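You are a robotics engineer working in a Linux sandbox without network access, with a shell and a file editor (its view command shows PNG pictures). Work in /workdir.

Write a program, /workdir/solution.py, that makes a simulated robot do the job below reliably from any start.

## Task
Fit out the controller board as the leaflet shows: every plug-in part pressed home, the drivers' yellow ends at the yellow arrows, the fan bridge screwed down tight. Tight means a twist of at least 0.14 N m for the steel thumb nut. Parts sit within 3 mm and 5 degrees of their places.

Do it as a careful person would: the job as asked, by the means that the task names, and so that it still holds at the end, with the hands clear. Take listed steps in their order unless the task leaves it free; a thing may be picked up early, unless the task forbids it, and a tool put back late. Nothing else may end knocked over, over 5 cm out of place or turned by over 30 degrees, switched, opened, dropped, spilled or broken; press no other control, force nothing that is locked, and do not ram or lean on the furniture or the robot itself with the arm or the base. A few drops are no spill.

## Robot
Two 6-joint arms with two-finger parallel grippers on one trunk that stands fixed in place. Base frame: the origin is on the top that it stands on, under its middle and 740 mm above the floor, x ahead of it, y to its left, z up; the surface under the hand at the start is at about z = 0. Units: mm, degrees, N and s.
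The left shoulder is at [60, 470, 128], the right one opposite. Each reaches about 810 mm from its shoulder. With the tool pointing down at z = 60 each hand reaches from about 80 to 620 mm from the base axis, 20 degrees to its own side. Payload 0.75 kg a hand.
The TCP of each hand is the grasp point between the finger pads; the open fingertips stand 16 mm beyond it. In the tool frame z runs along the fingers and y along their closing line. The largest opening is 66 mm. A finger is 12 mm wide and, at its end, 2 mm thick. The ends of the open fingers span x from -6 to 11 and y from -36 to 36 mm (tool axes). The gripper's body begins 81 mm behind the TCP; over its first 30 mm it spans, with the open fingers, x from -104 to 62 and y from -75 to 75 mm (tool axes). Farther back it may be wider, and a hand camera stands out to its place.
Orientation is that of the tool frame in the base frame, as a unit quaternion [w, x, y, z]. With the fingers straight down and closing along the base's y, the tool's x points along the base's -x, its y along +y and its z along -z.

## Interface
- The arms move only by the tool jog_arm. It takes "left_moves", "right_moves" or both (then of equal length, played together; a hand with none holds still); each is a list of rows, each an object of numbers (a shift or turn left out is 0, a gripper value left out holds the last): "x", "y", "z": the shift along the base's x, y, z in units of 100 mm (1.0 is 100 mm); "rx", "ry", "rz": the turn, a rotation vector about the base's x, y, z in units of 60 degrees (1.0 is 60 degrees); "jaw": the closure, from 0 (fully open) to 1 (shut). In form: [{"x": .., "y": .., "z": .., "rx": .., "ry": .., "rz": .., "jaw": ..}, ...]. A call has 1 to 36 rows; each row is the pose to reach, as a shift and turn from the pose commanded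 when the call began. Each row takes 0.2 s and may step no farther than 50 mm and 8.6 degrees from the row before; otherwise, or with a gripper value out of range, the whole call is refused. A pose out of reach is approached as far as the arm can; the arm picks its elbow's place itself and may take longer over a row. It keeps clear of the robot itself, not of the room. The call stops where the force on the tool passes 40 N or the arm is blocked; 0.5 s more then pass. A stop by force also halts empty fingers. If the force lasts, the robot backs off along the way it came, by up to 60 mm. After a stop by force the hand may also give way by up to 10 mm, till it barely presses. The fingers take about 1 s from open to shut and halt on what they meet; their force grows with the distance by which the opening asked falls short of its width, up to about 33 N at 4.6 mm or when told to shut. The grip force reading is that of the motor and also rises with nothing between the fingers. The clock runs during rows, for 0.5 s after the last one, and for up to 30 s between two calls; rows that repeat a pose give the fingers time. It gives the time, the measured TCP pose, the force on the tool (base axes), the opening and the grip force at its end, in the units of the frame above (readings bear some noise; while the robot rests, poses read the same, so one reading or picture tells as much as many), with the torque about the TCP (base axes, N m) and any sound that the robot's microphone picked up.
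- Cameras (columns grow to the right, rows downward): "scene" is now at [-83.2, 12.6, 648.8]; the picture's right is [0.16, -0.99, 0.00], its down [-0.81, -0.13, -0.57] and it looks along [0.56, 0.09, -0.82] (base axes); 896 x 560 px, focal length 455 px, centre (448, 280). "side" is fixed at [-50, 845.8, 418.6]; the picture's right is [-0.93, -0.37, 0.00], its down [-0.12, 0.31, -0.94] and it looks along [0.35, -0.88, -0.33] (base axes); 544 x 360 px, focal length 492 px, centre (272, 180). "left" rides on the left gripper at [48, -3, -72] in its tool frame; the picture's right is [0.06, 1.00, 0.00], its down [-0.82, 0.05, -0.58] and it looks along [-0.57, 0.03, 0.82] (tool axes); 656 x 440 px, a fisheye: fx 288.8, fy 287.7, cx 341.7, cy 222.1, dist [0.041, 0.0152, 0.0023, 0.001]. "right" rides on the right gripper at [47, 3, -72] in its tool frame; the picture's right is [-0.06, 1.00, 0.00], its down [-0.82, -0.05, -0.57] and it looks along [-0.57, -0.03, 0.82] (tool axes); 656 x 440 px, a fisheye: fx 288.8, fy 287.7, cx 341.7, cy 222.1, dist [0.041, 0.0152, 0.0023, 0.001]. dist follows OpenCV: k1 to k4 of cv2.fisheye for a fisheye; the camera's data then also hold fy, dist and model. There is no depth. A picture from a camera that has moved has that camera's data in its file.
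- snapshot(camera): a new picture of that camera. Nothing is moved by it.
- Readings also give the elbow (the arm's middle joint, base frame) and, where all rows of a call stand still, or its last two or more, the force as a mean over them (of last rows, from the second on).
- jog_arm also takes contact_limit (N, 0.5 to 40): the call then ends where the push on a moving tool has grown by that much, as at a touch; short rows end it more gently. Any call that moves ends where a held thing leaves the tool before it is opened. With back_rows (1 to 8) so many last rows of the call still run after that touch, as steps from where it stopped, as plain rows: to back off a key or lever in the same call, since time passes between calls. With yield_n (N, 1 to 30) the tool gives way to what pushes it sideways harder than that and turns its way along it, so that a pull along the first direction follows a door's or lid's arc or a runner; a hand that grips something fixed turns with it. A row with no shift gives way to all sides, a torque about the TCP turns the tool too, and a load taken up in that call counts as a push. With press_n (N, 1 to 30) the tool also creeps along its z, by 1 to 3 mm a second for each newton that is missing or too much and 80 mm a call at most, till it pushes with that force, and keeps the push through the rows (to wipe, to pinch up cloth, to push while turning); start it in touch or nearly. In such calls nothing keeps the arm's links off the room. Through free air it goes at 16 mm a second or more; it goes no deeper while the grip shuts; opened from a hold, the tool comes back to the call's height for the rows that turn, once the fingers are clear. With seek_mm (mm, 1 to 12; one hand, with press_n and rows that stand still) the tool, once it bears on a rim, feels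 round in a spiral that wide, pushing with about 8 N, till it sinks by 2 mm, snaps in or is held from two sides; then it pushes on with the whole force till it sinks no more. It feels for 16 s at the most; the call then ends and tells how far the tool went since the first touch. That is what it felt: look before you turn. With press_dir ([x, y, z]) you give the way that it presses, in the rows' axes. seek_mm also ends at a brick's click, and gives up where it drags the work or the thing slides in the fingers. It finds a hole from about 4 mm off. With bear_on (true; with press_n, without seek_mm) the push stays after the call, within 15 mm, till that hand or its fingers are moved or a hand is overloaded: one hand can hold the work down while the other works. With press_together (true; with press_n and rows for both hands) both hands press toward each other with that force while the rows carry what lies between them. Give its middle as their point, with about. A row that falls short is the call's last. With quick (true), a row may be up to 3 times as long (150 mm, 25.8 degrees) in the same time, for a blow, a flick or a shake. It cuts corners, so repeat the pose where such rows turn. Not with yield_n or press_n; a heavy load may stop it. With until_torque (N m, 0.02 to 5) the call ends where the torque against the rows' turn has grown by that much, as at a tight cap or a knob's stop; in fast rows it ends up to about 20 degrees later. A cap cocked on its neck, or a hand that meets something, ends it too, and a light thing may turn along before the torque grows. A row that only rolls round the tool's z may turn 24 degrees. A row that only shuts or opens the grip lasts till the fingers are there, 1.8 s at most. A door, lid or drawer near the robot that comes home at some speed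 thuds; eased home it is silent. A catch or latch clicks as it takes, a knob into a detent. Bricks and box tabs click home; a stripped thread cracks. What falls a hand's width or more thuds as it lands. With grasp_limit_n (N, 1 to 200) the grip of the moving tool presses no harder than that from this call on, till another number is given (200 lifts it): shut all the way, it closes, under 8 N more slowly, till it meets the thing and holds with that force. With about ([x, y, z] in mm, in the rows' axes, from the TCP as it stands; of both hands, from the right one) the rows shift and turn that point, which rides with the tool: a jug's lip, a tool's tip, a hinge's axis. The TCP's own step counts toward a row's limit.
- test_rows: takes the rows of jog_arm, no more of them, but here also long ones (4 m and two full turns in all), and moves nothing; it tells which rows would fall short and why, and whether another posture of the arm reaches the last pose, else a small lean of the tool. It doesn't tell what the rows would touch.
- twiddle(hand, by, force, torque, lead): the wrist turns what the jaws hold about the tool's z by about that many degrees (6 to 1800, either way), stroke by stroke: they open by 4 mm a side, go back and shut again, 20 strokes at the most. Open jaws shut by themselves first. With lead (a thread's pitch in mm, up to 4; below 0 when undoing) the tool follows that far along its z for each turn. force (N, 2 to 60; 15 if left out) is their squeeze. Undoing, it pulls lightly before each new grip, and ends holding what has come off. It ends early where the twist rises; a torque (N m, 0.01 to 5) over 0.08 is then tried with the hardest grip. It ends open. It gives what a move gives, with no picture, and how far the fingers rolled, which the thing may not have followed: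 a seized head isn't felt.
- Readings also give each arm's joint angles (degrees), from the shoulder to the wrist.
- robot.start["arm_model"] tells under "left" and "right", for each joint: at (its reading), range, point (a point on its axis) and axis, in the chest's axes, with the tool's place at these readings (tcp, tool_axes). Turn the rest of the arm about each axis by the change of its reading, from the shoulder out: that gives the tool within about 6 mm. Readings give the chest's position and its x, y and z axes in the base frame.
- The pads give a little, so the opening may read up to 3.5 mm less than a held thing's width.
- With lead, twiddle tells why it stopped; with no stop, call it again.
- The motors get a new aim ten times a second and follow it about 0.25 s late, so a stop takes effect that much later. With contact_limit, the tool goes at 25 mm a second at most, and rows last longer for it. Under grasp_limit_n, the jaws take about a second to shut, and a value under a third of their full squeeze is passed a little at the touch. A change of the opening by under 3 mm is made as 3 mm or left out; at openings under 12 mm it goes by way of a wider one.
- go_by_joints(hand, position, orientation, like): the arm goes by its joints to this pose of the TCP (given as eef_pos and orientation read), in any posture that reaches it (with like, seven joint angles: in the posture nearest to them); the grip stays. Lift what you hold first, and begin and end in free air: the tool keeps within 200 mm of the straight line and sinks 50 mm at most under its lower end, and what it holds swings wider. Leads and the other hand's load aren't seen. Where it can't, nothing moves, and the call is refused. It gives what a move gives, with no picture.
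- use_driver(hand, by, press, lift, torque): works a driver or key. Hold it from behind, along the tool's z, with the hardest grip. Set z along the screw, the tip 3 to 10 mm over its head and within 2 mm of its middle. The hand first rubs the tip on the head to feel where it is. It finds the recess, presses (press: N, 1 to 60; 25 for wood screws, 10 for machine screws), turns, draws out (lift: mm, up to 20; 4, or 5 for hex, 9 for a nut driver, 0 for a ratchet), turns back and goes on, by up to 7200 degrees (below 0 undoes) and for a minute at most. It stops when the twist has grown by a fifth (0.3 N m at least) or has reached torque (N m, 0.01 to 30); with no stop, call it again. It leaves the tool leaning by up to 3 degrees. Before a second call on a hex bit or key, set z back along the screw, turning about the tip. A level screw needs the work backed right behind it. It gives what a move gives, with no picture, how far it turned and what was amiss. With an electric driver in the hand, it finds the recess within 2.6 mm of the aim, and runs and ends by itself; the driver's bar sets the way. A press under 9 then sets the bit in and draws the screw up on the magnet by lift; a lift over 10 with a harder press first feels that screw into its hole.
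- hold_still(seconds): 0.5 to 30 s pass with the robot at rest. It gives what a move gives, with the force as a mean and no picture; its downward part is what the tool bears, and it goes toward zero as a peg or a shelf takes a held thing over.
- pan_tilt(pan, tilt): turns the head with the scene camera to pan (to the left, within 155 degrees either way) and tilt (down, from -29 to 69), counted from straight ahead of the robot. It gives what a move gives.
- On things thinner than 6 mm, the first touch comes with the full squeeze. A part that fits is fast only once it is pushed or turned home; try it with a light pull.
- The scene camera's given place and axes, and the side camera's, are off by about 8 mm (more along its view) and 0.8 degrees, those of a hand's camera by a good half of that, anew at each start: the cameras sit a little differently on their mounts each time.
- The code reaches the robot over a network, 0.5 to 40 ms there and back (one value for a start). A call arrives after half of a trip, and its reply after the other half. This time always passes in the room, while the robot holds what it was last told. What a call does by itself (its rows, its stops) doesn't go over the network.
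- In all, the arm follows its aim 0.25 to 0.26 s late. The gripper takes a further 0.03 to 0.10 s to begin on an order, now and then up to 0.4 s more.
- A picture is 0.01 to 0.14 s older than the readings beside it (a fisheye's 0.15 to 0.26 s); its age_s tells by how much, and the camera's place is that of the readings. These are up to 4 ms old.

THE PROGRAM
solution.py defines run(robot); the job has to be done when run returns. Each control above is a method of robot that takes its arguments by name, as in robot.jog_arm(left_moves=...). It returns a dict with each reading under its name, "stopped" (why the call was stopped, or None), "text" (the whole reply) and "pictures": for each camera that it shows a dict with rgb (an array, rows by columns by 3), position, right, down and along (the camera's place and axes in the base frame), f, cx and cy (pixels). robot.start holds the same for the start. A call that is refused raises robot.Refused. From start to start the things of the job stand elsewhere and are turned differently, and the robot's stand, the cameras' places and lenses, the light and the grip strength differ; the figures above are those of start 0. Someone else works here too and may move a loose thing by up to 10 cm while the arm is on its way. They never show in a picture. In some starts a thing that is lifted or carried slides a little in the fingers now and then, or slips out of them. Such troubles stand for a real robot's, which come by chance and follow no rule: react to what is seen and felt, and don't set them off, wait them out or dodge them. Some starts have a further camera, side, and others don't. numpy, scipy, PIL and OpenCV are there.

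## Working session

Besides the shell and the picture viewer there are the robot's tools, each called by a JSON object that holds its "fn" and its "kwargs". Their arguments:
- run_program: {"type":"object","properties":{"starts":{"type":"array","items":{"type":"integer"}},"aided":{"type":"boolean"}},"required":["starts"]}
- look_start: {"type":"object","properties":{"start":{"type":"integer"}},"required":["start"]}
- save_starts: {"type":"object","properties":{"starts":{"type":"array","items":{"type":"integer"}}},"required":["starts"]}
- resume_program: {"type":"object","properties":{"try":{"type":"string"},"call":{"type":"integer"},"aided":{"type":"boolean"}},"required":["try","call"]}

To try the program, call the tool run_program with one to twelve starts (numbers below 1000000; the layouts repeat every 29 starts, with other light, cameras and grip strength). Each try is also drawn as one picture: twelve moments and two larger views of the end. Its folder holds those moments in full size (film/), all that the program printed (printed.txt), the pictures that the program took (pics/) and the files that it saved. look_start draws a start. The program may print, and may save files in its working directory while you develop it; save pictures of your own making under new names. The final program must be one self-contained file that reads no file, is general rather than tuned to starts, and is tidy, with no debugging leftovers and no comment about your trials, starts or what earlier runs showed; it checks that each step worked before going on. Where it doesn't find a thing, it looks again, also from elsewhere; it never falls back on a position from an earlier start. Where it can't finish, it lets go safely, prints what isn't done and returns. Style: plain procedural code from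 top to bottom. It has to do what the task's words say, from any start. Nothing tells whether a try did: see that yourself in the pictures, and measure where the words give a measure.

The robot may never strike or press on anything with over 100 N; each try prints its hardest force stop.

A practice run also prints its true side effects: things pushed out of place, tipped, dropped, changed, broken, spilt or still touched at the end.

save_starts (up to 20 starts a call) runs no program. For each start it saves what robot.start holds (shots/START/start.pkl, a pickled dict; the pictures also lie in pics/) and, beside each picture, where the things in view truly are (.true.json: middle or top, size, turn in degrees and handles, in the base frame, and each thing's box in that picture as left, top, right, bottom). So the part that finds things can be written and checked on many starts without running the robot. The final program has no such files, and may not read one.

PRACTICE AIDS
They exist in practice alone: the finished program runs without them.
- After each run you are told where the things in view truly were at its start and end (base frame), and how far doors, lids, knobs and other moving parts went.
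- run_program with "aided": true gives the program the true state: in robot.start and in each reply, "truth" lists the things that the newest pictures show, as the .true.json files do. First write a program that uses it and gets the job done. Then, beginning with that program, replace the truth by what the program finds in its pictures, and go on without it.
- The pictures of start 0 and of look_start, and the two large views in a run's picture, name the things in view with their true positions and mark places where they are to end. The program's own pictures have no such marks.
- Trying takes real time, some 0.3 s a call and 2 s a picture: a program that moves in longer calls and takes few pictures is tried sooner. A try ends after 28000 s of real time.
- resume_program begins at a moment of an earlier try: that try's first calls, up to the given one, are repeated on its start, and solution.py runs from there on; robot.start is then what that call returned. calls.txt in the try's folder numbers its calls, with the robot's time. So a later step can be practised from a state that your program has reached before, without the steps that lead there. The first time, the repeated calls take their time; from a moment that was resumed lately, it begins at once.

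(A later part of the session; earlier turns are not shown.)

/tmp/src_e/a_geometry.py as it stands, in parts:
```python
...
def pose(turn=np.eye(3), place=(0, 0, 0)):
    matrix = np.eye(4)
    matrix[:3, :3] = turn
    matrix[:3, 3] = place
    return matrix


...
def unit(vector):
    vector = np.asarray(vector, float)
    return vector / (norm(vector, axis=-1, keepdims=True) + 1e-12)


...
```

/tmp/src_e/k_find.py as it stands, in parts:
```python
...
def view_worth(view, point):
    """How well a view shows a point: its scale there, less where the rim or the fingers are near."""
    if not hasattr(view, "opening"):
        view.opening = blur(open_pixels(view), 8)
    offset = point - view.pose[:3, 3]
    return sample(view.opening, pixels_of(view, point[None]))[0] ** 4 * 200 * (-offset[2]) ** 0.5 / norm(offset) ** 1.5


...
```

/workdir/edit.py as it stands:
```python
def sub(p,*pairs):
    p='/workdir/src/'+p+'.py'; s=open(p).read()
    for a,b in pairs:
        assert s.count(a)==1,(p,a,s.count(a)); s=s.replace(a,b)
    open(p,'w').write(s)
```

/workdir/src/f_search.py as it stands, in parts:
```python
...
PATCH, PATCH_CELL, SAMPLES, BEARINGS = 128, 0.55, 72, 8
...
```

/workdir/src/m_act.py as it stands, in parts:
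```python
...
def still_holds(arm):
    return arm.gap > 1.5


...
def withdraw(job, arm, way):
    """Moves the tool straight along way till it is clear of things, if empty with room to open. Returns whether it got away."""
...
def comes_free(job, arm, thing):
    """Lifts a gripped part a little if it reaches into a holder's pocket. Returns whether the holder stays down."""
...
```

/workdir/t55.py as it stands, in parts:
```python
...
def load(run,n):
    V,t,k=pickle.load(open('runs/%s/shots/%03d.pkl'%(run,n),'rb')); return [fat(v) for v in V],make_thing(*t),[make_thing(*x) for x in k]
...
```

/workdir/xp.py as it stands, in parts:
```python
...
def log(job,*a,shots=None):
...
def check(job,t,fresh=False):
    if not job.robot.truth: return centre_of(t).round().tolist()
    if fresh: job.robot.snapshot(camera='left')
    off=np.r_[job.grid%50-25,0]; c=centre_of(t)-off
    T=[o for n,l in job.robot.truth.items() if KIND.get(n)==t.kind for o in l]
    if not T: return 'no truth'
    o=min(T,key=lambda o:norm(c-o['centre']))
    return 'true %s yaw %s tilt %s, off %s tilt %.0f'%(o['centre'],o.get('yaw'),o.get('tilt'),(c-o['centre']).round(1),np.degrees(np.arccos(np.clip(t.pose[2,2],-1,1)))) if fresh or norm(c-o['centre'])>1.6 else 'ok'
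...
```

```bash
cd /workdir; python3 shots.py 4 038_start41:1,3,4 038_start31:63; sed -n 2,14p runs/038_start41/log.txt | cut -c1-220; cat build.py build_dev.py; cat src/c_arm.py src/h_move.py
```

```text
CHECKPOINT 62 task driver
55/62/28 === task 0 driver 
89/71/29 inspect driver trust 0.46 met 0.62 ok #1
89/71/32 plan left  worth 2.50 hold 1.00 margin 3.0 slant 0 width 12.7 up [0. 0. 1.] 
97/74/32 reach left 11 met 0.66 [-0.2  0.1  0.1  0.4  1.1 -0.2] fix [-0.2  0.1 -0.2 -0.2  0.1  0.1] #2
104/80/32 reach left 0 met 0.66 [-0.3 -0.1  0.2  0.2  1.   0. ] fix [-0.3  0.4 -0.3  0.  -0.   0.1] #3
110/84/32 at grip [-0.07  0.78  1.31] gap 21.6 F [1.9, -0.7, -0.8] 
111/85/32 shut 11.8 of 12.7 
113/87/32 holder lying 0.20 hanging 0.34 rise 7.1 #4
136/105/35 held left met 0.37 trust 0.07 gap 11.8 moved [-0.2  0.6  2.5 -0.8  0.8 -1.4] true [250.0, 5.0, 121.0] yaw 76.0 tilt 41, off [ 0.8 -0.6 -1.7] tilt 41 #5
136/105/35 goal slant 1 room 3.0 
146/111/35 lined 10.1 [-0.16  0.13 -0.77] 0.2 deg fix [-0.5  0.8  0.1  0.1  0.1 -0. ] 
153/117/35 lined 7.3 [-0.44  0.29 -0.32] 0.1 deg fix [-0.2  0.4  0.3  0.  -0.1 -0. ] 
import glob,re,sys,ast
text=''.join(open(f).read() for f in sorted(glob.glob('/workdir/src/*.py')))
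lines=[l for l in text.split('\n') if not l.rstrip().endswith('# dev')]
text='\n'.join(lines).rstrip()+'\n'
ast.parse(text)
open(sys.argv[1] if len(sys.argv)>1 else '/workdir/solution.py','w').write(text)
print(len(lines),'lines; longest',max(map(len,lines)))
for i,l in enumerate(lines):
    if re.search(r'\b(log|check|probe|checkpoint|sounds|deg|txt|open|pickle)\(',l): print('LEFTOVER',i+1,l)
import glob,re,ast,sys
src=''.join(open(f).read() for f in sorted(glob.glob('/workdir/src/*.py')))
def pick(path,names):
    t=open(path).read(); out=[]
    for n in ast.parse(t).body:
        name=getattr(n,'name',None) or (isinstance(n,ast.Assign) and getattr(n.targets[0],'id',None))
        if name in names: out.append(ast.get_source_segment(t,n))
    return '\n'.join(out)+'\n'
tail='''
KIND['fan bridge']='bridge'
np.set_printoptions(precision=2,suppress=True,linewidth=200)
_run,_do=run,do_task
def fetch(job,kind,goals,_fetch=fetch):
    if job.reply['t']>LIMIT: raise ValueError('time limit')
    return _fetch(job,kind,goals)
def run(robot): _run(Tap(robot))
'''
text="import os,sys,pickle,time\nos.environ['OPENBLAS_NUM_THREADS']='1'\nLIMIT=%s\n"%(sys.argv[1] if len(sys.argv)>1 else 3200)+src+'\n'+pick('/workdir/dev.py',('bgr','overlay','KIND'))+pick('/workdir/xp.py',('Tap','txt','sounds','deg','COUNT','log','check','checkpoint','slim'))+tail
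ast.parse(text); open('/workdir/solution.py','w').write(text)


# ---------------------------------------------------------------- the arms: geometry and calibration

JOINT_AXES = np.array([-Z, Y, Y, -X, Y, -X])
TOOL_TURN = np.array([-Z, Y, X]).T
FULL_GAP = 66.0
# How far off may be: six joint zeros and two sags (degrees), the arm's foot and its camera's mount (mm, radians).
ERROR_SPREAD = np.array([1.0, 0.7, 0.7, 3, 3, 3, 0.5, 0.5, 8, 8, 2, 0.004, 0.004, 0.002, 3, 3, 7, 0.008, 0.008, 0.008])
FRICTION = np.array([0.2, 1.0, 0.42, 0.4, 0.28, 0.3])
MODEL_NOISE = np.array([0.7, 0.7, 0.7, 0.003, 0.003, 0.003])


def read_tool(reply, hand):
    w, x, y, z = reply[hand + "_orientation"]
    return pose(Rotation.from_quat([x, y, z, w]).as_matrix(), reply[hand + "_eef_pos"])


def read_camera(picture):
    axes = np.array([picture["right"], picture["down"], picture["along"]]).T
    return pose(Rotation.from_matrix(axes).as_matrix(), picture["position"])


def make_arm(start, hand):
    model = start["arm_model"][hand]
    chest = pose(np.array(start["chest axes"]).T, start["chest position"])
    shoulder, elbow, wrist, tcp = carry(chest, [model["point"][1], model["point"][3], model["point"][5], model["tcp"]])
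    arm = Record(hand=hand, shoulder=shoulder, links=[0, norm(elbow - shoulder), norm(wrist - elbow), 0, 0, norm(tcp - wrist)],
                 errors=np.zeros(len(ERROR_SPREAD)), doubt=np.diag(ERROR_SPREAD ** 2), sightings=[], fix=None, held=None,
                 failures=[], bumps=[], command=read_tool(start, hand), gap=start[hand + "_finger_gap"], jaw=0.0,
                 in_step=False, leads=np.c_[[0, -0.5, -0.4, 0, -0.1, 0], FRICTION],
                 lead_doubts=np.array([np.diag([0.5, 0.3]) ** 2 * friction for friction in FRICTION]))
    readings, ranges = np.delete(model["at"], 2), np.delete(model["range"], 2, 0)
    arm.joints = joints_for(arm, arm.command, readings)
    arm.senses = np.sign(np.sum(np.delete(model["axis"], 2, 0) @ chest[:3, :3].T * chain(arm, arm.joints)[2], 1))
    arm.zeros = arm.joints - arm.senses * readings
    arm.limits = np.sort(arm.senses[:, None] * ranges, 1) + arm.zeros[:, None]
    arm.home = np.array([15 * np.sign(shoulder[1]), -88, 85, 0, 93, 15 * np.sign(shoulder[1])])
    arm.mount = inverse(arm.command) @ read_camera(start["pictures"][hand])
    arm.grip = inverse(arm.mount)
    return arm


def chain(arm, joints):
    """The tool's pose at these joint angles, with each joint's place and axis."""
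    turn, point, points, axes = np.eye(3), arm.shoulder, [], []
    for axis, angle, link in zip(JOINT_AXES, joints, arm.links):
        points.append(point)
        axes.append(turn @ axis)
        turn = turn @ turn_about(axis, angle)
        point = point + link * turn[:, 0]
    return pose(turn @ TOOL_TURN, point), np.array(points), np.array(axes)


def joints_for(arm, tools, like):
    """The joint angles for tool poses, in the posture nearest to like; nan where it is too far."""
    _, upper, fore, _, _, hand = arm.links
    x, y, z = np.moveaxis(tools[..., :3, 3] - hand * tools[..., :3, 2] - arm.shoulder, -1, 0)
    bend = (x * x + y * y + z * z - upper ** 2 - fore ** 2) / (2 * upper * fore)
    waist, elbow = np.arctan2(y, x), np.arccos(np.where(np.abs(bend) <= 1, bend, np.nan))
    lift = -np.arctan2(z, np.hypot(x, y)) - np.arctan2(fore * np.sin(elbow), upper + fore * bend)
    across = np.stack([-np.sin(waist), np.cos(waist), 0 * waist], -1)
    along = np.cos(lift + elbow)[..., None] * np.cross(across, Z) - np.sin(lift + elbow)[..., None] * Z
    rest = np.stack([along, across, np.cross(along, across)], -2) @ tools[..., :3, :3] @ TOOL_TURN.T
    joints = np.degrees(np.stack([-waist, lift, elbow, np.arctan2(-rest[..., 1, 0], -rest[..., 2, 0]),
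                                  np.arccos(np.clip(rest[..., 0, 0], -1, 1)), np.arctan2(-rest[..., 0, 1], rest[..., 0, 2])], -1))
    flipped = wrapped(joints * [1, 1, 1, 1, -1, 1] + [0, 0, 0, 180, 0, 180])
    ways = [np.abs(posture - like)[..., 3:5].sum(-1, keepdims=True) for posture in (joints, flipped)]
    return np.where(ways[1] < ways[0], flipped, joints)


def wrapped(degrees):
    return (degrees + 180) % 360 - 180


def sags(joints):
    """How strongly gravity bends the shoulder and the elbow, roughly from 0 to 1."""
    upper, fore = np.cos(np.radians([joints[..., 1], joints[..., 1] + joints[..., 2]]))
    return np.stack([0.55 * upper + 0.45 * fore, fore], -1)


def joint_errors(arm, joints):
    return arm.errors[:6] + (arm.errors[6:8] * sags(joints)) @ np.eye(2, 6, 1)


def true_foot(arm):
    return shift(*arm.shoulder) @ nudged(np.eye(4), arm.errors[8:14]) @ shift(*-arm.shoulder)


def true_mount(arm):
    return arm.mount @ nudged(np.eye(4), arm.errors[14:])


def model_camera(arm, joints):
    """Where the hand's camera truly is at these joint readings, and how each of the arm's errors nudges it."""
    tool, points, axes = chain(arm, joints + joint_errors(arm, joints))
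    camera = true_foot(arm) @ tool @ true_mount(arm)
    by_joint = np.radians(np.c_[np.cross(axes, camera[:3, 3] - points), axes])
    by_foot = np.r_[np.eye(3, 6), np.c_[np.cross(np.eye(3), camera[:3, 3] - arm.shoulder), np.eye(3)]]
    return camera, np.r_[by_joint, by_joint[1:3] * sags(joints)[:, None], by_foot, np.kron(np.eye(2), camera[:3, :3].T)].T


def calibrate(arm, rounds):
    """Fits the arm's errors to the places at which its camera has found itself."""
    for _ in range(rounds):
        matrix, pull = np.diag(ERROR_SPREAD ** -2), -arm.errors * ERROR_SPREAD ** -2
        for sighting in arm.sightings:
            camera, moves = model_camera(arm, sighting.joints)
            miss = step_between(camera, sighting.pose)
            weighted = moves.T @ sighting.certainty / np.sqrt(1 + (miss @ sighting.certainty @ miss) / 30)
            matrix, pull = matrix + weighted @ moves, pull + weighted @ miss
        arm.doubt = inverse(matrix)
        arm.errors = arm.errors + arm.doubt @ pull


def local_fix(arm, camera):
    """What the last picture showed the model to be off by, fading with the way from where it was taken."""
    if arm.fix is None:
        return np.zeros(6)
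    return arm.fix.step * np.exp(-(distance(camera, arm.fix.camera) / 150) ** 2 - (angle_between(camera, arm.fix.camera) / 45) ** 2)


def tool_at(arm, joints=None):
    """The true pose of the tool at some joint readings, by default the present ones."""
    camera = model_camera(arm, arm.joints if joints is None else joints)[0]
    return nudged(camera, local_fix(arm, camera)) @ arm.grip


def joints_to(arm, tools, like):
    """The joint readings at which the tool truly has these poses."""
    cameras = tools @ inverse(arm.grip)
    if cameras.ndim == 2:
        cameras = nudged(cameras, -local_fix(arm, cameras))
    joints = joints_for(arm, inverse(true_foot(arm)) @ cameras @ inverse(true_mount(arm)), like)
    return joints - joint_errors(arm, joints)


def joint_room(arm, joints):
    """How many degrees are left to the nearest joint limit or to a straight elbow or wrist; below zero out of reach."""
    room = np.minimum(joints - arm.limits[:, 0] - [0, 0, 27, 0, 0, 0], arm.limits[:, 1] - joints).min(-1)
    return np.nan_to_num(np.minimum(room, np.abs(joints[..., 4]) - 14), nan=-99)


def fingers_at(tool, gap):
    return [Record(kind="finger", shape=FINGERS[side], pose=tool @ shift(0, side * gap / 2, 0)) for side in (1, -1)]


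# ---------------------------------------------------------------- moving the arms

TIP = np.array([3.2, 0, 16.3])
ROW_MM, ROW_DEGREES, ROW_COUNT = 46, 8.2, 36
LEAD_LIMITS = np.c_[[-0.5, -2.4, -1.3, -0.9, -0.9, -0.9], 0 * FRICTION], np.c_[[0.5, 0.2, 0.5, 0.9, 0.9, 0.9], 2 * FRICTION]


def take_reply(job, reply):
    job.reply = reply
    for arm in job.arms.values():
        readings = np.delete(reply[arm.hand + "_joint angles"], 2)
        arm.joints = joints_for(arm, read_tool(reply, arm.hand), arm.senses * readings + arm.zeros)
        arm.gap = reply[arm.hand + "_finger_gap"]
    return reply


def between(first, last, share):
    return nudged(first, share * step_between(first, last))


def play(job, arm, commands, jaw=None, **options):
    """Sends commanded poses as rows, split where they step too far. Returns the last reply."""
    poses = [arm.command]
    for command in [command for command in commands if np.isfinite(command).all()] or [arm.command]:
        first = poses[-1]
        count = int(max(distance(first, command) / ROW_MM, angle_between(first, command) / ROW_DEGREES)) + 1
        poses += [between(first, command, k / count) for k in range(1, count + 1)]
    arm.jaw = arm.jaw if jaw is None else jaw
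    for first in range(1, len(poses), ROW_COUNT):
        batch = poses[first:first + ROW_COUNT]
        steps = [step_between(arm.command, command) / np.repeat([100, np.radians(60)], 3) for command in batch]
        rows = [dict(zip(("x", "y", "z", "rx", "ry", "rz"), step.tolist())) for step in steps]
        if jaw is not None:
            rows[0]["jaw"] = float(jaw)
        reply = take_reply(job, job.robot.jog_arm(**{arm.hand + "_moves": rows}, **options))
        arm.command = batch[-1]
        if reply["stopped"] or "press_n" in options:
            log(job, "stop", arm.hand, reply["stopped"], reply[arm.hand + "_contact_force"])  # dev
            rejoin(job, arm)
            return reply
    return reply


def resting_command(arm):
    """The command at which the joints have no pull to leave their places."""
    return chain(arm, arm.joints + arm.leads[:, 0])[0]


def send_joints(job, arm, aim):
    """Asks for a move by the joints. Returns the reply, or None if the robot refuses it."""
    command = chain(arm, aim)[0]
    x, y, z, w = Rotation.from_matrix(command[:3, :3]).as_quat()
    try:
        reply = job.robot.go_by_joints(hand=arm.hand, position=command[:3, 3].tolist(), orientation=[w, x, y, z],
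                                       like=np.insert(arm.senses * (aim - arm.zeros), 2, 0).tolist())
    except job.robot.Refused:
        return None
    arm.command, arm.in_step = (read_tool(reply, arm.hand), False) if reply["stopped"] else (command, True)
    return take_reply(job, reply)


def rejoin(job, arm):
    """Makes the commanded pose a known one again after a stop."""
    if not send_joints(job, arm, arm.joints + arm.leads[:, 0]):
        arm.command, arm.in_step = read_tool(job.reply, arm.hand), False


def swing(job, arm, joints, rest=True):
    """Moves by the joints, or by rows along the same way where that is refused. Returns whether it got there."""
    first = arm.joints
    sides = np.sign(joints - first) * (np.abs(joints - first) > 0.3)
    reply = send_joints(job, arm, joints + arm.leads[:, 0] + sides * arm.leads[:, 1])
    if reply is None:
        reply = drive(job, arm, np.linspace(first, joints, int(np.abs(joints - first).max() / 4) + 2)[1:])
    elif rest and not reply["stopped"]:
        reply = play(job, arm, [chain(arm, joints + arm.leads[:, 0])[0]])
        learn_leads(arm, first, joints, sides * (np.abs(joints - first) > 3), 0.2)
    if reply["stopped"]: log(job, "swing stopped", arm.hand, reply["stopped"])  # dev
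    return not reply["stopped"]


def learn_leads(arm, first, wanted, sides, noise=0.08):
    """Updates, for each joint, how far it sags and how far friction holds it back, unless the arm was kept from its aim."""
    if np.abs(wanted - arm.joints).max() > 2.5:
        return
    for joint, side in enumerate(sides):
        doubt = arm.lead_doubts[joint]
        doubt += np.diag([0.3, 0.1]) ** 2 * min(1, 0.01 + np.abs(wanted - first).max() / 90) * FRICTION[joint]
        if side:
            along = np.array([1, side])
            gain = doubt @ along / (along @ doubt @ along + noise ** 2)
            arm.leads[joint] += gain * np.clip(wanted[joint] - arm.joints[joint], -1, 1)
            doubt -= np.outer(gain, along @ doubt)
    arm.leads = np.clip(arm.leads, *LEAD_LIMITS)


def drive(job, arm, path, jaw=None, holds=2, touching=False, **options):
    """Takes the joints along a path of readings, aiming each past its friction, and lets them rest at the end."""
    first = arm.joints
    aims, last, sides = [], first, np.zeros(6)
    for joints in path:
        moved = np.abs(joints - last) > 0.025
        sides, last = np.where(moved, np.sign(joints - last), sides), np.where(moved, joints, last)
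        aims.append(joints + arm.leads[:, 0] + sides * arm.leads[:, 1])
    aims += aims[-1:] * holds + [path[-1] + arm.leads[:, 0]]
    reply = play(job, arm, [chain(arm, aim)[0] for aim in aims], jaw, **options)
    if arm.in_step and holds and not touching and not reply["stopped"]:
        learn_leads(arm, first, path[-1], sides)
    return reply


def line_path(arm, joints, tool, step):
    """Joint readings that take the tool straight from where it is at joints toward a pose, as far as the arm reaches."""
    first, path = tool_at(arm, joints), [joints]
    count = int(max(distance(first, tool) / step, angle_between(first, tool) / 7)) + 1
    for k in range(1, count + 1):
        further = joints_to(arm, between(first, tool, k / count), path[-1])
        path.append(further if np.abs(further - path[-1]).max() < 45 else path[-1])
    return path[1:]


def tip_miss(arm, tool):
    return carry(tool_at(arm), TIP) - carry(tool, TIP)


def settle(job, arm, tool, within, tries=4):
    """Brings the fingertips to a pose to within so many mm, by small corrections. Returns False if something stops them."""
    leads = arm.leads.copy()
    for _ in range(tries):
        open("settle.txt", "a").write("%s %d %.2f %s dq %s leads %s\n" % (arm.hand, _, norm(tip_miss(arm, tool)), tip_miss(arm, tool), joints_to(arm, tool, arm.joints) - arm.joints, arm.leads.T.ravel()))  # dev
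        if norm(tip_miss(arm, tool)) < within and angle_between(tool_at(arm), tool) < 0.5 + within / 2:
            break
        before = tip_miss(arm, tool)
        stopped = drive(job, arm, line_path(arm, arm.joints, tool, 6))["stopped"]
        if stopped or (norm(before) > 3 and tip_miss(arm, tool) @ before > 0.9 * before @ before and before @ tool[:3, 2] < -2):
            arm.leads = leads
            log(job, "settle stopped", before, tip_miss(arm, tool))  # dev
            return False
    return True


def glide(job, arm, tool, step=12, **options):
    """Takes the tool along a straight line, so many mm a row. Returns False if the robot stops the move."""
    return not drive(job, arm, line_path(arm, arm.joints, tool, step), **options)["stopped"]


def set_jaws(job, arm, opening):
    if arm.jaw != 1 - opening / FULL_GAP:
        play(job, arm, [arm.command], 1 - opening / FULL_GAP)
```

View /workdir/v/shots.png

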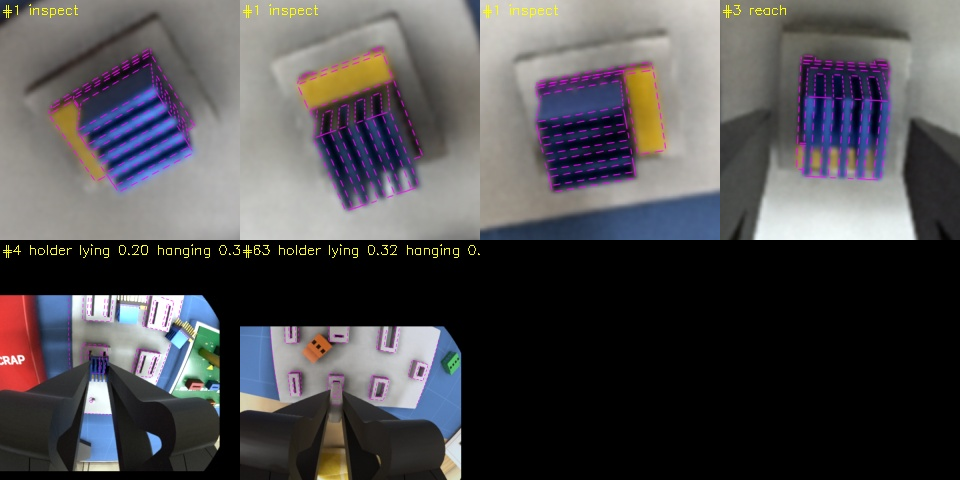

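```bash
cd /workdir; ls -d runs/*start26 runs/*start63 runs/*start5 runs/*start34; for r in 032_start26 032_start63 033_start26 034_start26 035_start63 036_start26 037_start63; do echo == $r; [ -f runs/$r/log.txt ] && tail -n 14 runs/$r/log.txt | cut -c1-200; done; python3 - <<'E'
import pickle
T=pickle.load(open('truth.pkl','rb'))
for s in (5,26):
    print(s,[(x['name'],x['centre'],x['yaw'],x['tilt'],x['foot_top_z']) for x in T[s] if ('relay' in x['name'] and s==5) or ('driver' in x['name'] and s==26)])
E
```

```text
runs/008_start34
runs/018_start5
runs/026_start5
runs/031_start26
runs/031_start63
runs/032_start26
runs/032_start63
runs/034_start26
runs/035_start63
runs/036_start26
runs/037_start63
== 032_start26
55/62/40 stock [('red fuse', np.float64(0.64), 'ok'), ('driver', np.float64(0.56), 'ok'), ('orange plug', np.float64(0.52), 'ok'), ('green plug', np.float64(0.52), 'ok'), ('driver', np.float64(0.5), '
94/71/41 inspect driver trust 0.52 met 0.64 ok #1
94/71/43 in holder [[1.0, 0.0, 0.0, -0.82], [-0.0, 1.0, -0.0, -15.05], [-0.0, 0.0, 1.0, 13.01], [0.0, 0.0, 0.0, 1.0]] 
99/74/43 reach left 11 met 0.65 [-0.4  0.2  0.6  0.   0.8  0.3] fix [-0.  -0.2  0.1  0.   0.   0. ] #2
106/80/44 reach left 0 met 0.64 [-0.6  0.2  1.1  0.   0.7  0.3] fix [-0.1 -0.1  0.3  0.   0.   0. ] #3
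112/84/44 at grip [-0.23 -0.82 -0.02] gap 22.1 F [-0.9, 0.1, -1.0] 
113/85/44 shut 11.8 of 12.7 
113/85/44 True 
CHECKPOINT 85 gripped
== 032_start63
54/62/43 stock [('green plug', np.float64(0.56), 'ok'), ('orange plug', np.float64(0.55), 'ok'), ('red fuse', np.float64(0.54), 'ok'), ('driver', np.float64(0.47), 'ok'), ('driver', np.float64(0.44), 
93/71/44 inspect relay trust 0.26 met 0.67 ok #1
93/71/46 in holder [[-0.01, -1.0, 0.01, 75.02], [1.0, -0.01, -0.02, 1.16], [0.02, 0.01, 1.0, 14.78], [0.0, 0.0, 0.0, 1.0]] 
102/76/46 reach left 11 met 0.59 [-0.  -0.1 -0.2  0.1 -0.2 -0.5] fix [-0.2  0.1 -0.2 -0.  -0.1  0. ] #2
108/82/47 reach left 0 met 0.67 [ 0.1 -0.1 -0.1  0.  -0.1 -0.4] fix [-0.4  0.2 -0.2 -0.1 -0.2 -0. ] #3
113/85/47 at grip [0.29 0.21 0.24] gap 24.6 F [-2.4, 4.5, -1.5] 
114/86/47 shut 14.4 of 15.2 
114/86/47 True 
CHECKPOINT 86 gripped
== 033_start26
== 034_start26
115/87/1 plain lifted holder met 0.68 [-0.7 -0.5  8.7 -0.5  0.2 -0.1] [([289.0, 347.0, 15.0], 1), ([288.0, 332.0, 28.0], 0)] gap 11.8 F [-2.5, 0.9, -4.2] #1
118/90/1 rock12 12 holder met 0.70 [-0.2 -0.8  3.   3.5 -0.  -0. ] [([290.0, 347.0, 9.0], 4), ([289.0, 330.0, 21.0], 7)] gap 12.0 F [-0.3, 2.2, 3.9] #2
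121/92/1 rock12 -12 holder met 0.67 [ 0.5 -1.4  3.3 -3.8 -0.2 -0. ] [([290.0, 347.0, 10.0], 4), ([290.0, 333.0, 22.0], 8)] gap 12.0 F [0.1, -0.9, 2.7] #3
124/95/1 rock12 lifted holder met 0.21 [ 0.3 -1.2  2.7 -5.3  1.8 -0.2] [([289.0, 348.0, 17.0], 1), ([288.0, 333.0, 29.0], 1)] gap 11.8 F [-0.6, 1.3, -3.4] #4
128/98/2 rock25 25 holder met 0.36 [ 0.6 -2.1  4.   4.4 -1.  -0.1] [([290.0, 345.0, 13.0], 8), ([289.0, 328.0, 23.0], 12)] gap 13.4 F [-1.6, 3.6, 6.1] #5
131/100/2 rock25 -25 holder met 0.40 [ 0.1 -0.7  3.7 -5.5 -0.6 -0.5] [([290.0, 348.0, 11.0], 6), ([289.0, 335.0, 24.0], 11)] gap 13.7 F [-2.6, -4.3, 2.5] #6
135/103/2 rock25 lifted holder met 0.24 [-0.5 -1.2  3.6 -1.8  0.5  0.3] [([288.0, 348.0, 18.0], 1), ([287.0, 333.0, 30.0], 2)] gap 11.8 F [1.2, 0.2, -2.7] #7
139/106/2 soft 20 holder met 0.49 [-3.6 -1.5  3.3 -0.5 -2.  -0.3] [([286.0, 346.0, 10.0], 2), ([284.0, 331.0, 22.0], 6)] gap 11.8 F [-0.6, 1.2, -1.7] #8
142/108/2 soft -20 holder met 0.71 [ 3.1 -1.1 -0.2 -0.1  0.   0.9] [([293.0, 347.0, 6.0], 0), ([293.0, 332.0, 19.0], 2)] gap 11.8 F [-0.7, 1.1, -1.4] #9
146/111/2 soft lifted holder met 0.26 [ 0.2 -1.4  3.3 -6.6  0.3  0. ] [([288.0, 348.0, 17.0], 1), ([287.0, 333.0, 30.0], 3)] gap 11.8 F [-0.5, 0.0, -3.2] #10
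150/114/2 twist 20 holder met 0.12 [ 0.1 -0.2  0.4 -3.5  0.4  2. ] [([286.0, 347.0, 8.0], 1), ([291.0, 332.0, 21.0], 3)] gap 11.8 F [1.3, -0.6, -1.8] #11
153/116/3 twist -20 holder met 0.09 [ 0.2  0.3 -0.8 -1.5  2.2 -0.5] [([294.0, 347.0, 6.0], 0), ([288.0, 333.0, 19.0], 3)] gap 11.8 F [-0.9, 0.4, -2.5] #12
156/119/3 twist lifted holder met 0.42 [-1.2 -0.   8.6 -1.2  1.5 -0.1] [([289.0, 348.0, 16.0], 1), ([288.0, 333.0, 29.0], 3)] gap 11.8 F [-0.9, 0.4, -3.7] #13
== 035_start63
116/88/1 plain lifted holder met 0.25 [ 0.6 -0.1  2.6 -0.4 -2.4  0.1] [([367.0, 0.0, 16.0], 1), ([441.0, -4.0, 33.0], 0)] gap 14.4 F [3.9, -6.6, -0.3] #1
120/91/1 rock12 12 holder met 0.42 [ 1.2  1.   1.  -0.   0.1  0. ] [([367.0, 0.0, 8.0], 1), ([442.0, -1.0, 25.0], 10)] gap 14.4 F [-0.5, 0.9, 0.6] #2
== 036_start26
133/97/1 stop left stopped in row 1 (left hand): the force on the tool passed its limit at 40 N (the readings are from after the stop); the commanded pose is now the measured one [0.7, 0.4, -1.6] 
139/101/1 y lifted [([289.0, 348.0, 18.0], -90.0, 1), ([288.0, 333.0, 29.0], -90.0, 2)] gap 11.8 F [-1.9, 0.2, -3.5] [-0.08, -0.16, -0.02] 
146/105/1 press x 1 [([322.0, 365.0, 6.0], -92.0, 0), ([320.0, 350.0, 19.0], -92.0, 3)] gap 11.8 F [-3.6, 1.4, 1.3] [-0.01, 0.18, 0.07] 
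153/109/1 x lifted [([290.0, 347.0, 18.0], -90.0, 2), ([289.0, 332.0, 31.0], -90.0, 3)] gap 11.8 F [2.7, -0.7, -2.9] [0.04, 0.08, 0.04] 
160/113/1 press x -1 [([258.0, 332.0, 6.0], -88.0, 0), ([258.0, 317.0, 18.0], -88.0, 2), ([276.0, 305.0, 18.0], -90.0, 1)] gap 11.8 F [10.0, -0.2, 21.9] [-0.03, -0.24, -0.04] 
166/117/1 x lifted [([291.0, 347.0, 18.0], -90.0, 1), ([290.0, 332.0, 31.0], -90.0, 5)] gap 11.8 F [3.4, -1.7, -2.4] [-0.03, 0.09, 0.01] 
174/121/1 twist 20 [([286.0, 347.0, 6.0], -76.0, 0), ([289.0, 332.0, 18.0], -75.0, 3)] gap 12.2 F [5.4, -3.9, 16.5] [-0.09, 0.21, -0.37] 
178/125/1 twist lifted [([291.0, 347.0, 19.0], -91.0, 1), ([290.0, 332.0, 31.0], -91.0, 3)] gap 11.8 F [1.6, -1.5, -2.7] [-0.1, -0.07, -0.01] 
186/129/1 twist -20 [([292.0, 346.0, 6.0], -105.0, 0), ([287.0, 332.0, 18.0], -105.0, 2)] gap 11.8 F [2.1, 0.0, 16.0] [0.11, 0.24, 0.38] 
190/133/1 twist lifted [([289.0, 348.0, 18.0], -89.0, 1), ([289.0, 333.0, 31.0], -89.0, 1)] gap 11.8 F [0.9, 0.2, -3.7] [-0.12, -0.05, 0.02] 
198/137/1 rock 20 [([282.0, 338.0, 6.0], -88.0, 0), ([282.0, 322.0, 18.0], -87.0, 4), ([287.0, 333.0, 18.0], -89.0, 2)] gap 13.9 F [-1.1, 10.0, 21.4] [-0.47, 0.0, -0.02] 
202/141/1 rock lifted [([290.0, 347.0, 19.0], -90.0, 3), ([289.0, 333.0, 32.0], -90.0, 2)] gap 11.8 F [0.3, 0.7, -3.6] [-0.11, -0.09, -0.02] 
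210/145/1 rock -20 [([287.0, 359.0, 6.0], -93.0, 0), ([286.0, 344.0, 18.0], -93.0, 6)] gap 13.7 F [0.8, -7.6, 25.9] [0.35, 0.3, -0.05] 
215/149/1 rock lifted [([290.0, 348.0, 22.0], -90.0, 1), ([289.0, 333.0, 34.0], -90.0, 1)] gap 11.8 F [0.9, 0.3, -2.2] [-0.03, 0.08, 0.01] 
== 037_start63
120/89/1 press y 1 [([417.0, 38.0, 8.0], -73.0, 0), ([488.0, 61.0, 23.0], 14.0, 3)] gap 16.2 F [-0.5, -14.7, 23.0] [-0.45, -0.07, 0.55] 
129/93/1 y lifted [([365.0, 0.0, 11.0], -93.0, 1), ([440.0, -3.0, 27.0], -3.0, 2)] gap 14.4 F [-0.2, 0.7, -0.6] [-0.03, -0.19, 0.02] 
136/97/1 press y -1 [([276.0, -64.0, 8.0], -99.0, 0), ([350.0, -74.0, 23.0], -9.0, 7)] gap 14.4 F [1.4, 8.5, 18.0] [0.28, -0.35, -0.01] 
148/102/1 y lifted [([366.0, 1.0, 11.0], -93.0, 2), ([441.0, -2.0, 30.0], -3.0, 2)] gap 14.4 F [-5.2, 6.9, -3.9] [-0.14, -0.14, -0.02] 
155/106/1 press x 1 [([444.0, 40.0, 8.0], -77.0, 0), ([517.0, 57.0, 23.0], 9.0, 3)] gap 15.3 F [-3.3, -6.1, 12.6] [-0.18, 0.22, 0.52] 
165/110/1 x lifted [([365.0, 0.0, 19.0], -93.0, 3), ([441.0, -3.0, 30.0], -3.0, 4)] gap 14.4 F [-2.3, 2.1, -2.9] [-0.13, -0.23, -0.01] 
172/114/1 press x -1 [([250.0, -52.0, 8.0], -98.0, 0), ([325.0, -60.0, 23.0], -8.0, 5)] gap 14.4 F [6.3, 1.5, 25.0] [0.13, -0.44, -0.01] 
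186/119/1 x lifted [([368.0, 1.0, 12.0], -94.0, 3), ([442.0, -3.0, 32.0], -4.0, 3)] gap 14.4 F [4.6, -4.9, -0.4] [0.0, -0.01, -0.02] 
193/123/1 twist 20 [([358.0, -27.0, 8.0], -77.0, 0), ([431.0, -8.0, 23.0], 15.0, 2)] gap 14.4 F [-3.5, 10.2, 18.8] [-0.11, -0.32, -0.31] 
198/127/1 twist lifted [([366.0, 2.0, 12.0], -93.0, 2), ([441.0, -2.0, 31.0], -4.0, 2)] gap 14.4 F [-1.7, 2.6, -3.1] [-0.11, -0.13, 0.04] 
205/131/1 twist -20 [([364.0, 8.0, 8.0], -99.0, 0), ([438.0, -3.0, 23.0], -14.0, 2)] gap 15.3 F [9.1, -11.6, 21.1] [0.18, -0.06, 0.87] 
210/135/1 twist lifted [([367.0, 1.0, 16.0], -93.0, 2), ([442.0, -3.0, 35.0], -3.0, 2)] gap 14.4 F [3.3, -4.7, -1.0] [0.11, -0.1, -0.01] 
217/139/1 rock 20 [([361.0, 1.0, 8.0], -93.0, 0), ([436.0, 1.0, 25.0], -3.0, 17)] gap 14.4 F [7.3, -12.8, 22.9] [0.13, 0.14, -0.02] 
221/143/1 rock lifted [([368.0, 1.0, 13.0], -94.0, 3), ([442.0, -3.0, 35.0], -4.0, 2)] gap 14.4 F [4.8, -7.0, -1.0] [0.1, -0.02, 0.04] 
5 [('grey relay', [441.0, -4.0, 24.0], -4.0, 0, [7.0, 40.0])]
26 [('stepper driver', [289.0, 333.0, 19.0], -90.0, 0, [7.0, 30.0]), ('stepper driver', [164.0, 281.0, 12.0], 100.0, 180, [0.0, 23.0]), ('stepper driver', [314.0, 412.0, 10.0], 94.0, 93, [-1.0, 21.0]), ('stepper driver', [435.0, 264.0, 12.0], -60.0, 180, [0.0, 23.0])]
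```

```bash
cd /workdir; python3 - <<'E'
from edit import sub
sub('m_act',
('''        if comes_free(job, arm, thing) and withdraw(job, arm, Z) and still_holds(arm):
            return True
''','''        if not comes_free(job, arm, thing):
            job.jams += 1
            report(job, f"The {thing.kind} is stuck in its holder.")
        elif withdraw(job, arm, Z) and still_holds(arm):
            return True
'''),
('''        log(job, "SLIPPED OUT", job.lost_at)  # dev
''','''        report(job, f"The {arm.held.kind} has slipped out of the {arm.hand} hand.")
        log(job, "SLIPPED OUT", job.lost_at)  # dev
'''),
('''def known_but(job, thing=None):''','''def report(job, news):
    print(f"{job.reply['t']:5.0f} s  {news}")


def known_but(job, thing=None):'''))
sub('o_run',
('''            log(job, "handover failed")  # dev
''','''            report(job, f"Could not pass the {kind} to the left hand.")
            log(job, "handover failed")  # dev
'''),
('''def look_again(job):
''','''def look_again(job):
    report(job, "Looking over the whole mat again.")
'''),
('''        log(job, "take failed")  # dev
''','''        report(job, f"Could not take up the {kind}.")
        log(job, "take failed")  # dev
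'''),
('''    left, checks, troubles = job.arms["left"], 0, len(job.troubles)
''','''    left, checks, troubles, jams = job.arms["left"], 0, len(job.troubles), job.jams
'''),
('''                log(job, "put failed")  # dev
''','''                report(job, f"Could not bring the {kind} to its place.")
                log(job, "put failed")  # dev
'''),
('''                job.fitted.append(thing)
                return True
''','''                job.fitted.append(thing)
                report(job, f"The {kind} is {'tight' if kind == 'nut' else 'home'}.")
                return True
        elif job.jams > jams + 2:
            break
'''),
('''                job.fitted = [other for other in job.fitted if other is not thing]
''','''                job.fitted = [other for other in job.fitted if other is not thing]
                report(job, f"The {thing.kind} may no longer sit right.")
'''),
('''                  lost_at=None)''','''                  jams=0, lost_at=None)'''))
E
python3 build.py /tmp/clean.py; awk 'length>130' /tmp/clean.py | wc -l; awk 'length>140' /tmp/clean.py | wc -l; awk 'length>120' /tmp/clean.py | wc -l; which black ruff autopep8 yapf pyflakes; python3 -c "import pyflakes" ; awk 'length>132 {print NR": "$0}' /tmp/clean.py | cut -c1-200 | wc -c
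```

```text
2740 lines; longest 172
LEFTOVER 575     light = cv2.remap(np.log(0.6 * red + 0.4 * green), pixels, None, cv2.INTER_LINEAR)
LEFTOVER 757     return np.log(np.clip(PAINT_TABLE[paint, cells] / background, 0.08, 12))
35
5
124
4073which: no black in (/usr/local/sbin:/usr/local/bin:/usr/sbin:/usr/bin:/sbin:/bin)
which: no ruff in (/usr/local/sbin:/usr/local/bin:/usr/sbin:/usr/bin:/sbin:/bin)
which: no autopep8 in (/usr/local/sbin:/usr/local/bin:/usr/sbin:/usr/bin:/sbin:/bin)
which: no yapf in (/usr/local/sbin:/usr/local/bin:/usr/sbin:/usr/bin:/sbin:/bin)
which: no pyflakes in (/usr/local/sbin:/usr/local/bin:/usr/sbin:/usr/bin:/sbin:/bin)
Traceback (most recent call last):
  File "<string>", line 1, in <module>
    import pyflakes
ModuleNotFoundError: No module named 'pyflakes'
```

```bash
cd /workdir; grep -nE '^.{131,}$' src/*.py | grep -v '# dev$'; sed -n 1,30p /tmp/clean.py
```

```text
src/c_arm.py:120:    return arm.fix.step * np.exp(-(distance(camera, arm.fix.camera) / 150) ** 2 - (angle_between(camera, arm.fix.camera) / 45) ** 2)
src/f_search.py:110:    expected = cv2.dilate((cv2.morphologyEx(hits.paints.reshape(PATCH, PATCH).astype(np.uint8), cv2.MORPH_GRADIENT, np.ones((3, 3))) > 0).astype(np.uint8), np.ones((3, 3)))
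src/f_search.py:261:    """The part of this kind that lies near centre, as the views show it. A poor fit is searched round if its colours speak for it."""
src/g_look.py:43:            view.pose = max((shift(x, y, 0) @ view.pose for x in (0, -GRID_PITCH, GRID_PITCH) for y in (0, -GRID_PITCH, GRID_PITCH)),
src/i_room.py:29:FINGER_CORNERS = np.array([(x, y * side, z) for solid in finger_solids(1) for x, y, z in np.r_[solid.lower, solid.upper] + FULL_GAP / 2 * Y
src/i_room.py:31:BODY_CORNERS = np.array([(x, y, z) for x, y in BODY_OUTLINE for z in (-81, -205)] + [(x, y, -300) for x in (-45, 45) for y in (-45, 45)])
src/i_room.py:133:               **{name: [((-5.9, 5.9), (-width / 2, width / 2), (0, 13.9)), ((-3.2, 3.2), (0.4 - width / 2, width / 2 - 0.4), (-8.1, 0))]
src/i_room.py:179:        grips = Record(tools=(turns[:, None] @ grips.tools).reshape(-1, 4, 4), widths=np.tile(grips.widths, 3), holds=np.tile(grips.holds, 3))
src/i_room.py:189:    leans = np.array([shift(*TIP) @ pose(turn_about(axis, angle)) @ shift(*-TIP) for axis, angle in zip([X] * 4 + [Z] * 4, angles)])
src/j_travel.py:14:    return loft(box(xs, ys, zs, "paper").lower, box(np.add(xs, (inset, -inset)), np.add(ys, (inset, -inset)), zs, "paper").upper, "paper")
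src/j_travel.py:20:             loft(box((-150, 32), (-28, 28), (110, 110), "black").lower, box((-150, -140), (-28, 28), (560, 560), "black").lower, "black")]
src/j_travel.py:39:    path = np.concatenate([np.linspace(a, b, int(np.abs((b - a) / [2, 2, 2, 4, 4, 8]).max()) + 2) for a, b in zip(stops, stops[1:])])
src/j_travel.py:47:        rooms[near] = np.minimum(rooms[near], hands_apart(tool_at(other), other.gap, tools[near], np.full(near.sum(), arm.gap), 100) - 14)
src/j_travel.py:57:    detours = [[detour for detour in DETOURS if way_is_clear(job, arm, maps, [end, end + detour][::order])] for end, order in zip(ends, (1, -1))] \
src/k_find.py:32:        total = total + weight * paint_evidence(cells, (PAINT_TABLE[0, cells] + PAINT_TABLE[-1, cells]) / 2, PAINT_NAMES.index(paint))
src/k_find.py:49:        evidence = evidence * (1 - cv2.dilate(footprint(thing.shape.firm, thing.pose, evidence.shape, GROUND[0, 0]), np.ones((3, 3))))
src/k_find.py:127:        guesses = [make_thing(kind, place @ pose(turn_about(Z, turn))) for kind in ("driver holder", "plug holder") for turn in (0, 180)]
src/k_find.py:140:TELLING_PAINTS = {"driver": ("navy", "purple", "yellow", "gold"), "red fuse": ("red",), "blue fuse": ("blue",), "relay": ("grey",),
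src/k_find.py:186:    worths, sides, chosen = np.array([view_worth(view, point) for view in views]), unit([view.pose[:3, 3] - point for view in views]), []
src/k_find.py:222:    return thing.trust < SURE_TRUST and any(other.kind == thing.kind and norm(centre_of(other) - centre_of(thing)) < 12 for other in job.phantoms)
src/l_plan.py:25:    return np.minimum(side_room(maps, carry_each(tools, points)), side_room(maps, carry_each(tools @ shift(0, 0, -9), points[:, ::3])))
src/l_plan.py:40:    rooms = [in_batches(functools.partial(finger_room, maps), 100, grips.at, opening_for(grips.widths, spare) if spare else grips.widths)
src/l_plan.py:49:        grips.worths -= 0.25 * (norm(grips.at[:, :3, 3] - tool[:3, 3], axis=1) < 7) * (np.sum(grips.at[:, :3, :3] * tool[:3, :3], (1, 2)) > 2.8)
src/l_plan.py:107:        apart = np.minimum(*(hands_apart(giver, width, finals.tools, gaps) for gaps in (finals.widths, opening_for(finals.widths, 6))))
src/l_plan.py:157:    places = np.array([pose(turn, spot + lift * Z - turn @ held.shape.middle) for spot in spots[order] for turn, lift in zip(turns, lifts)])
src/l_plan.py:160:    costs = np.repeat(costs[order], len(turns)) + 0.004 * slants(tools) + 0.3 * sunk + 0.02 * np.maximum(0, 20 - reach_room(arm, tools)) \
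src/m_act.py:143:    if not travel(job, left, maps, joints_to(left, pose(turn, (250, 15, 130) - turn @ TIP), UPRIGHT_WRIST)) or not still_holds(left):
src/m_act.py:309:                stations = [joints_to(left, place @ grip.tools @ shift(0, 0, -back), UPRIGHT_WRIST) for back in (STANDOFF, 80, 120)]
src/n_fit.py:24:    """Presses the fingertips down toward a pose, harder step by step and evening out the sideways push, till they go no deeper."""
src/n_fit.py:30:        if reply["stopped"] or felt[2] > HARDEST_PUSH or miss[2] < -2.5 or (miss[2] < 1.2 and last - miss[2] < 0.15 and felt[2] > 20):
src/n_fit.py:45:    return np.argmax(np.minimum(reach_room(arm, tools), 40) + 3 * side_room(room_maps(job), carry_each(tools, finger_points(gap))))
src/n_fit.py:79:    """Lowers the held part past the height at which it could land on a rim, feeling round if it does. Returns whether it is past."""
src/o_run.py:13:    return tasks + [("nut", [board @ pose(turn_about(Z, turn), (x, y, SEAT_HEIGHT)) for turn in range(0, 360, 30)]) for x, y in POSTS]
src/o_run.py:77:    """Turns a nut tight, or looks whether a part is home, pressing it first if it was not at earlier checks. Returns it if all is well."""
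src/o_run.py:145:    return Record(robot=robot, arms={hand: make_arm(robot.start, hand) for hand in ("left", "right")}, reply=robot.start, grid=None,
import functools
import itertools
from types import SimpleNamespace as Record

import cv2
import numpy as np
from scipy.ndimage import gaussian_filter
from scipy.spatial.transform import Rotation

cv2.setNumThreads(1)
norm = np.linalg.norm
inverse = np.linalg.inv
X, Y, Z = np.eye(3)


# ---------------------------------------------------------------- poses

def pose(turn=np.eye(3), place=(0, 0, 0)):
    matrix = np.eye(4)
    matrix[:3, :3] = turn
    matrix[:3, 3] = place
    return matrix


def shift(x, y, z):
    return pose(place=(x, y, z))


def turn_by(vector):
    return cv2.Rodrigues(np.asarray(vector, float))[0]
```

```bash
cd /workdir; cat > wrap.py <<'E'
import ast,glob,re
def dump():
    t=ast.parse(''.join(open(f).read() for f in sorted(glob.glob('/workdir/src/*.py'))))
    for n in ast.walk(t):
        if isinstance(n,ast.FunctionDef) and ast.get_docstring(n): n.body=n.body[1:]
    return ast.dump(t)
def opens(s):
    st=[];q=None
    for i,c in enumerate(s):
        if q: q=None if c==q else q
        elif c in '"\'': q=c
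        elif c in '([{': st.append(i)
        elif c in ')]}' and st: st.pop()
    return st,q
def split(l,limit=128):
    if len(l)<=limit+2: return [l]
    ind=len(l)-len(l.lstrip()); best=None
    for m in re.finditer(r'(?<=,) | (?=for |if |or |and |\+ |- |\* )',l):
        i=m.start()
        if i>limit-2 or i<ind+25: continue
        st,q=opens(l[:i])
        if q: continue
        rest=l[i+1:]
        if not st and l[i-1]==',' : continue
        pad=st[-1]+1 if st else ind+(8 if l.lstrip().startswith('if ') else 4)
        if pad+len(rest)>limit: continue
        cost=len(st)*30+(0 if re.match(r'for |or |and ',rest) else 12 if l[i-1]==',' else 20)+(25 if not st else 0)-0.05*i+(15 if len(rest)<14 else 0)
        if best is None or cost<best[0]: best=cost,[l[:i]+('' if st else ' \\'),' '*pad+rest]
    return best[1] if best else [l]
before=dump()
for f in sorted(glob.glob('/workdir/src/*.py')):
    out=[]
    for l in open(f).read().split('\n'):
        if l.endswith('# dev') or l.lstrip().startswith(('"""','#')): out.append(l); continue
        s=split(l); out+=s
        if len(s)>1: print('\n'.join(s))
    open(f,'w').write('\n'.join(out))
print('same',before==dump())
E
cp -r src /tmp/src_f; python3 - <<'E'
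from edit import sub
sub('f_search',
('''    expected = cv2.dilate((cv2.morphologyEx(hits.paints.reshape(PATCH, PATCH).astype(np.uint8), cv2.MORPH_GRADIENT, np.ones((3, 3))) > 0).astype(np.uint8), np.ones((3, 3)))
''','''    borders = cv2.morphologyEx(paints.astype(np.uint8), cv2.MORPH_GRADIENT, np.ones((3, 3))) > 0
    expected = cv2.dilate(borders.astype(np.uint8), np.ones((3, 3)))
'''),
('''"""The part of this kind that lies near centre, as the views show it. A poor fit is searched round if its colours speak for it."""''','''"""The part of this kind that the views show near centre. A poor fit is searched round if its colours speak for it."""'''))
sub('n_fit',
('''"""Presses the fingertips down toward a pose, harder step by step and evening out the sideways push, till they go no deeper."""''','''"""Presses down toward a pose, harder step by step and evening out the sideways push, till the tool goes no deeper."""'''),
('''"""Lowers the held part past the height at which it could land on a rim, feeling round if it does. Returns whether it is past."""''','''"""Lowers the held part past the height of a rim, feeling round if it lands on it. Returns whether it is past."""'''))
sub('o_run',
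('''"""Turns a nut tight, or looks whether a part is home, pressing it first if it was not at earlier checks. Returns it if all is well."""''','''"""Turns a nut tight, or looks whether a part is home, pressing it first after a failed check. Returns it if all is well."""'''))
sub('k_find',
('''    worths, sides, chosen = np.array([view_worth(view, point) for view in views]), unit([view.pose[:3, 3] - point for view in views]), []
''','''    worths = np.array([view_worth(view, point) for view in views])
    sides, chosen = unit([view.pose[:3, 3] - point for view in views]), []
'''))
E
python3 wrap.py; python3 build.py /tmp/clean.py;  awk 'length>130' /tmp/clean.py
```

```text
    return arm.fix.step * np.exp(-(distance(camera, arm.fix.camera) / 150) ** 2
                                 - (angle_between(camera, arm.fix.camera) / 45) ** 2)
            view.pose = max((shift(x, y, 0) @ view.pose for x in (0, -GRID_PITCH, GRID_PITCH)
                             for y in (0, -GRID_PITCH, GRID_PITCH)),
FINGER_CORNERS = np.array([(x, y * side, z) for solid in finger_solids(1)
                           for x, y, z in np.r_[solid.lower, solid.upper] + FULL_GAP / 2 * Y
BODY_CORNERS = np.array([(x, y, z) for x, y in BODY_OUTLINE for z in (-81, -205)]
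                        + [(x, y, -300) for x in (-45, 45) for y in (-45, 45)])
               **{name: [((-5.9, 5.9), (-width / 2, width / 2), (0, 13.9)),
                         ((-3.2, 3.2), (0.4 - width / 2, width / 2 - 0.4), (-8.1, 0))]
        grips = Record(tools=(turns[:, None] @ grips.tools).reshape(-1, 4, 4), widths=np.tile(grips.widths, 3),
                       holds=np.tile(grips.holds, 3))
    leans = np.array([shift(*TIP) @ pose(turn_about(axis, angle)) @ shift(*-TIP)
                      for axis, angle in zip([X] * 4 + [Z] * 4, angles)])
    return loft(box(xs, ys, zs, "paper").lower,
                box(np.add(xs, (inset, -inset)), np.add(ys, (inset, -inset)), zs, "paper").upper, "paper")
             loft(box((-150, 32), (-28, 28), (110, 110), "black").lower,
                  box((-150, -140), (-28, 28), (560, 560), "black").lower, "black")]
    path = np.concatenate([np.linspace(a, b, int(np.abs((b - a) / [2, 2, 2, 4, 4, 8]).max()) + 2)
                           for a, b in zip(stops, stops[1:])])
        rooms[near] = np.minimum(rooms[near],
                                 hands_apart(tool_at(other), other.gap, tools[near], np.full(near.sum(), arm.gap), 100) - 14)
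    detours = [[detour for detour in DETOURS if way_is_clear(job, arm, maps, [end, end + detour][::order])]
               for end, order in zip(ends, (1, -1))] \
        total = total + weight * paint_evidence(cells, (PAINT_TABLE[0, cells] + PAINT_TABLE[-1, cells]) / 2,
                                                PAINT_NAMES.index(paint))
        evidence = evidence * (1 - cv2.dilate(footprint(thing.shape.firm, thing.pose, evidence.shape, GROUND[0, 0]),
                                              np.ones((3, 3))))
        guesses = [make_thing(kind, place @ pose(turn_about(Z, turn))) for kind in ("driver holder", "plug holder")
                   for turn in (0, 180)]
TELLING_PAINTS = {"driver": ("navy", "purple", "yellow", "gold"), "red fuse": ("red",), "blue fuse": ("blue",),
                  "relay": ("grey",),
    return thing.trust < SURE_TRUST \
        and any(other.kind == thing.kind and norm(centre_of(other) - centre_of(thing)) < 12 for other in job.phantoms)
    return np.minimum(side_room(maps, carry_each(tools, points)),
                      side_room(maps, carry_each(tools @ shift(0, 0, -9), points[:, ::3])))
    rooms = [in_batches(functools.partial(finger_room, maps), 100, grips.at,
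                        opening_for(grips.widths, spare) if spare else grips.widths)
        grips.worths -= 0.25 * (norm(grips.at[:, :3, 3] - tool[:3, 3], axis=1) < 7) \
            * (np.sum(grips.at[:, :3, :3] * tool[:3, :3], (1, 2)) > 2.8)
        apart = np.minimum(*(hands_apart(giver, width, finals.tools, gaps)
                             for gaps in (finals.widths, opening_for(finals.widths, 6))))
    places = np.array([pose(turn, spot + lift * Z - turn @ held.shape.middle) for spot in spots[order]
                       for turn, lift in zip(turns, lifts)])
    costs = np.repeat(costs[order],
                      len(turns)) + 0.004 * slants(tools) + 0.3 * sunk + 0.02 * np.maximum(0, 20 - reach_room(arm, tools)) \
    if not travel(job, left, maps, joints_to(left, pose(turn, (250, 15, 130) - turn @ TIP), UPRIGHT_WRIST)) \
            or not still_holds(left):
                stations = [joints_to(left, place @ grip.tools @ shift(0, 0, -back), UPRIGHT_WRIST)
                            for back in (STANDOFF, 80, 120)]
        if reply["stopped"] or felt[2] > HARDEST_PUSH or miss[2] < -2.5 \
                or (miss[2] < 1.2 and last - miss[2] < 0.15 and felt[2] > 20):
    return np.argmax(np.minimum(reach_room(arm, tools), 40) + 3
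                     * side_room(room_maps(job), carry_each(tools, finger_points(gap))))
    return tasks + [("nut", [board @ pose(turn_about(Z, turn), (x, y, SEAT_HEIGHT)) for turn in range(0, 360, 30)])
                    for x, y in POSTS]
    return Record(robot=robot, arms={hand: make_arm(robot.start, hand) for hand in ("left", "right")},
                  reply=robot.start, grid=None,
same True
2771 lines; longest 130
LEFTOVER 576     light = cv2.remap(np.log(0.6 * red + 0.4 * green), pixels, None, cv2.INTER_LINEAR)
LEFTOVER 758     return np.log(np.clip(PAINT_TABLE[paint, cells] / background, 0.08, 12))
```

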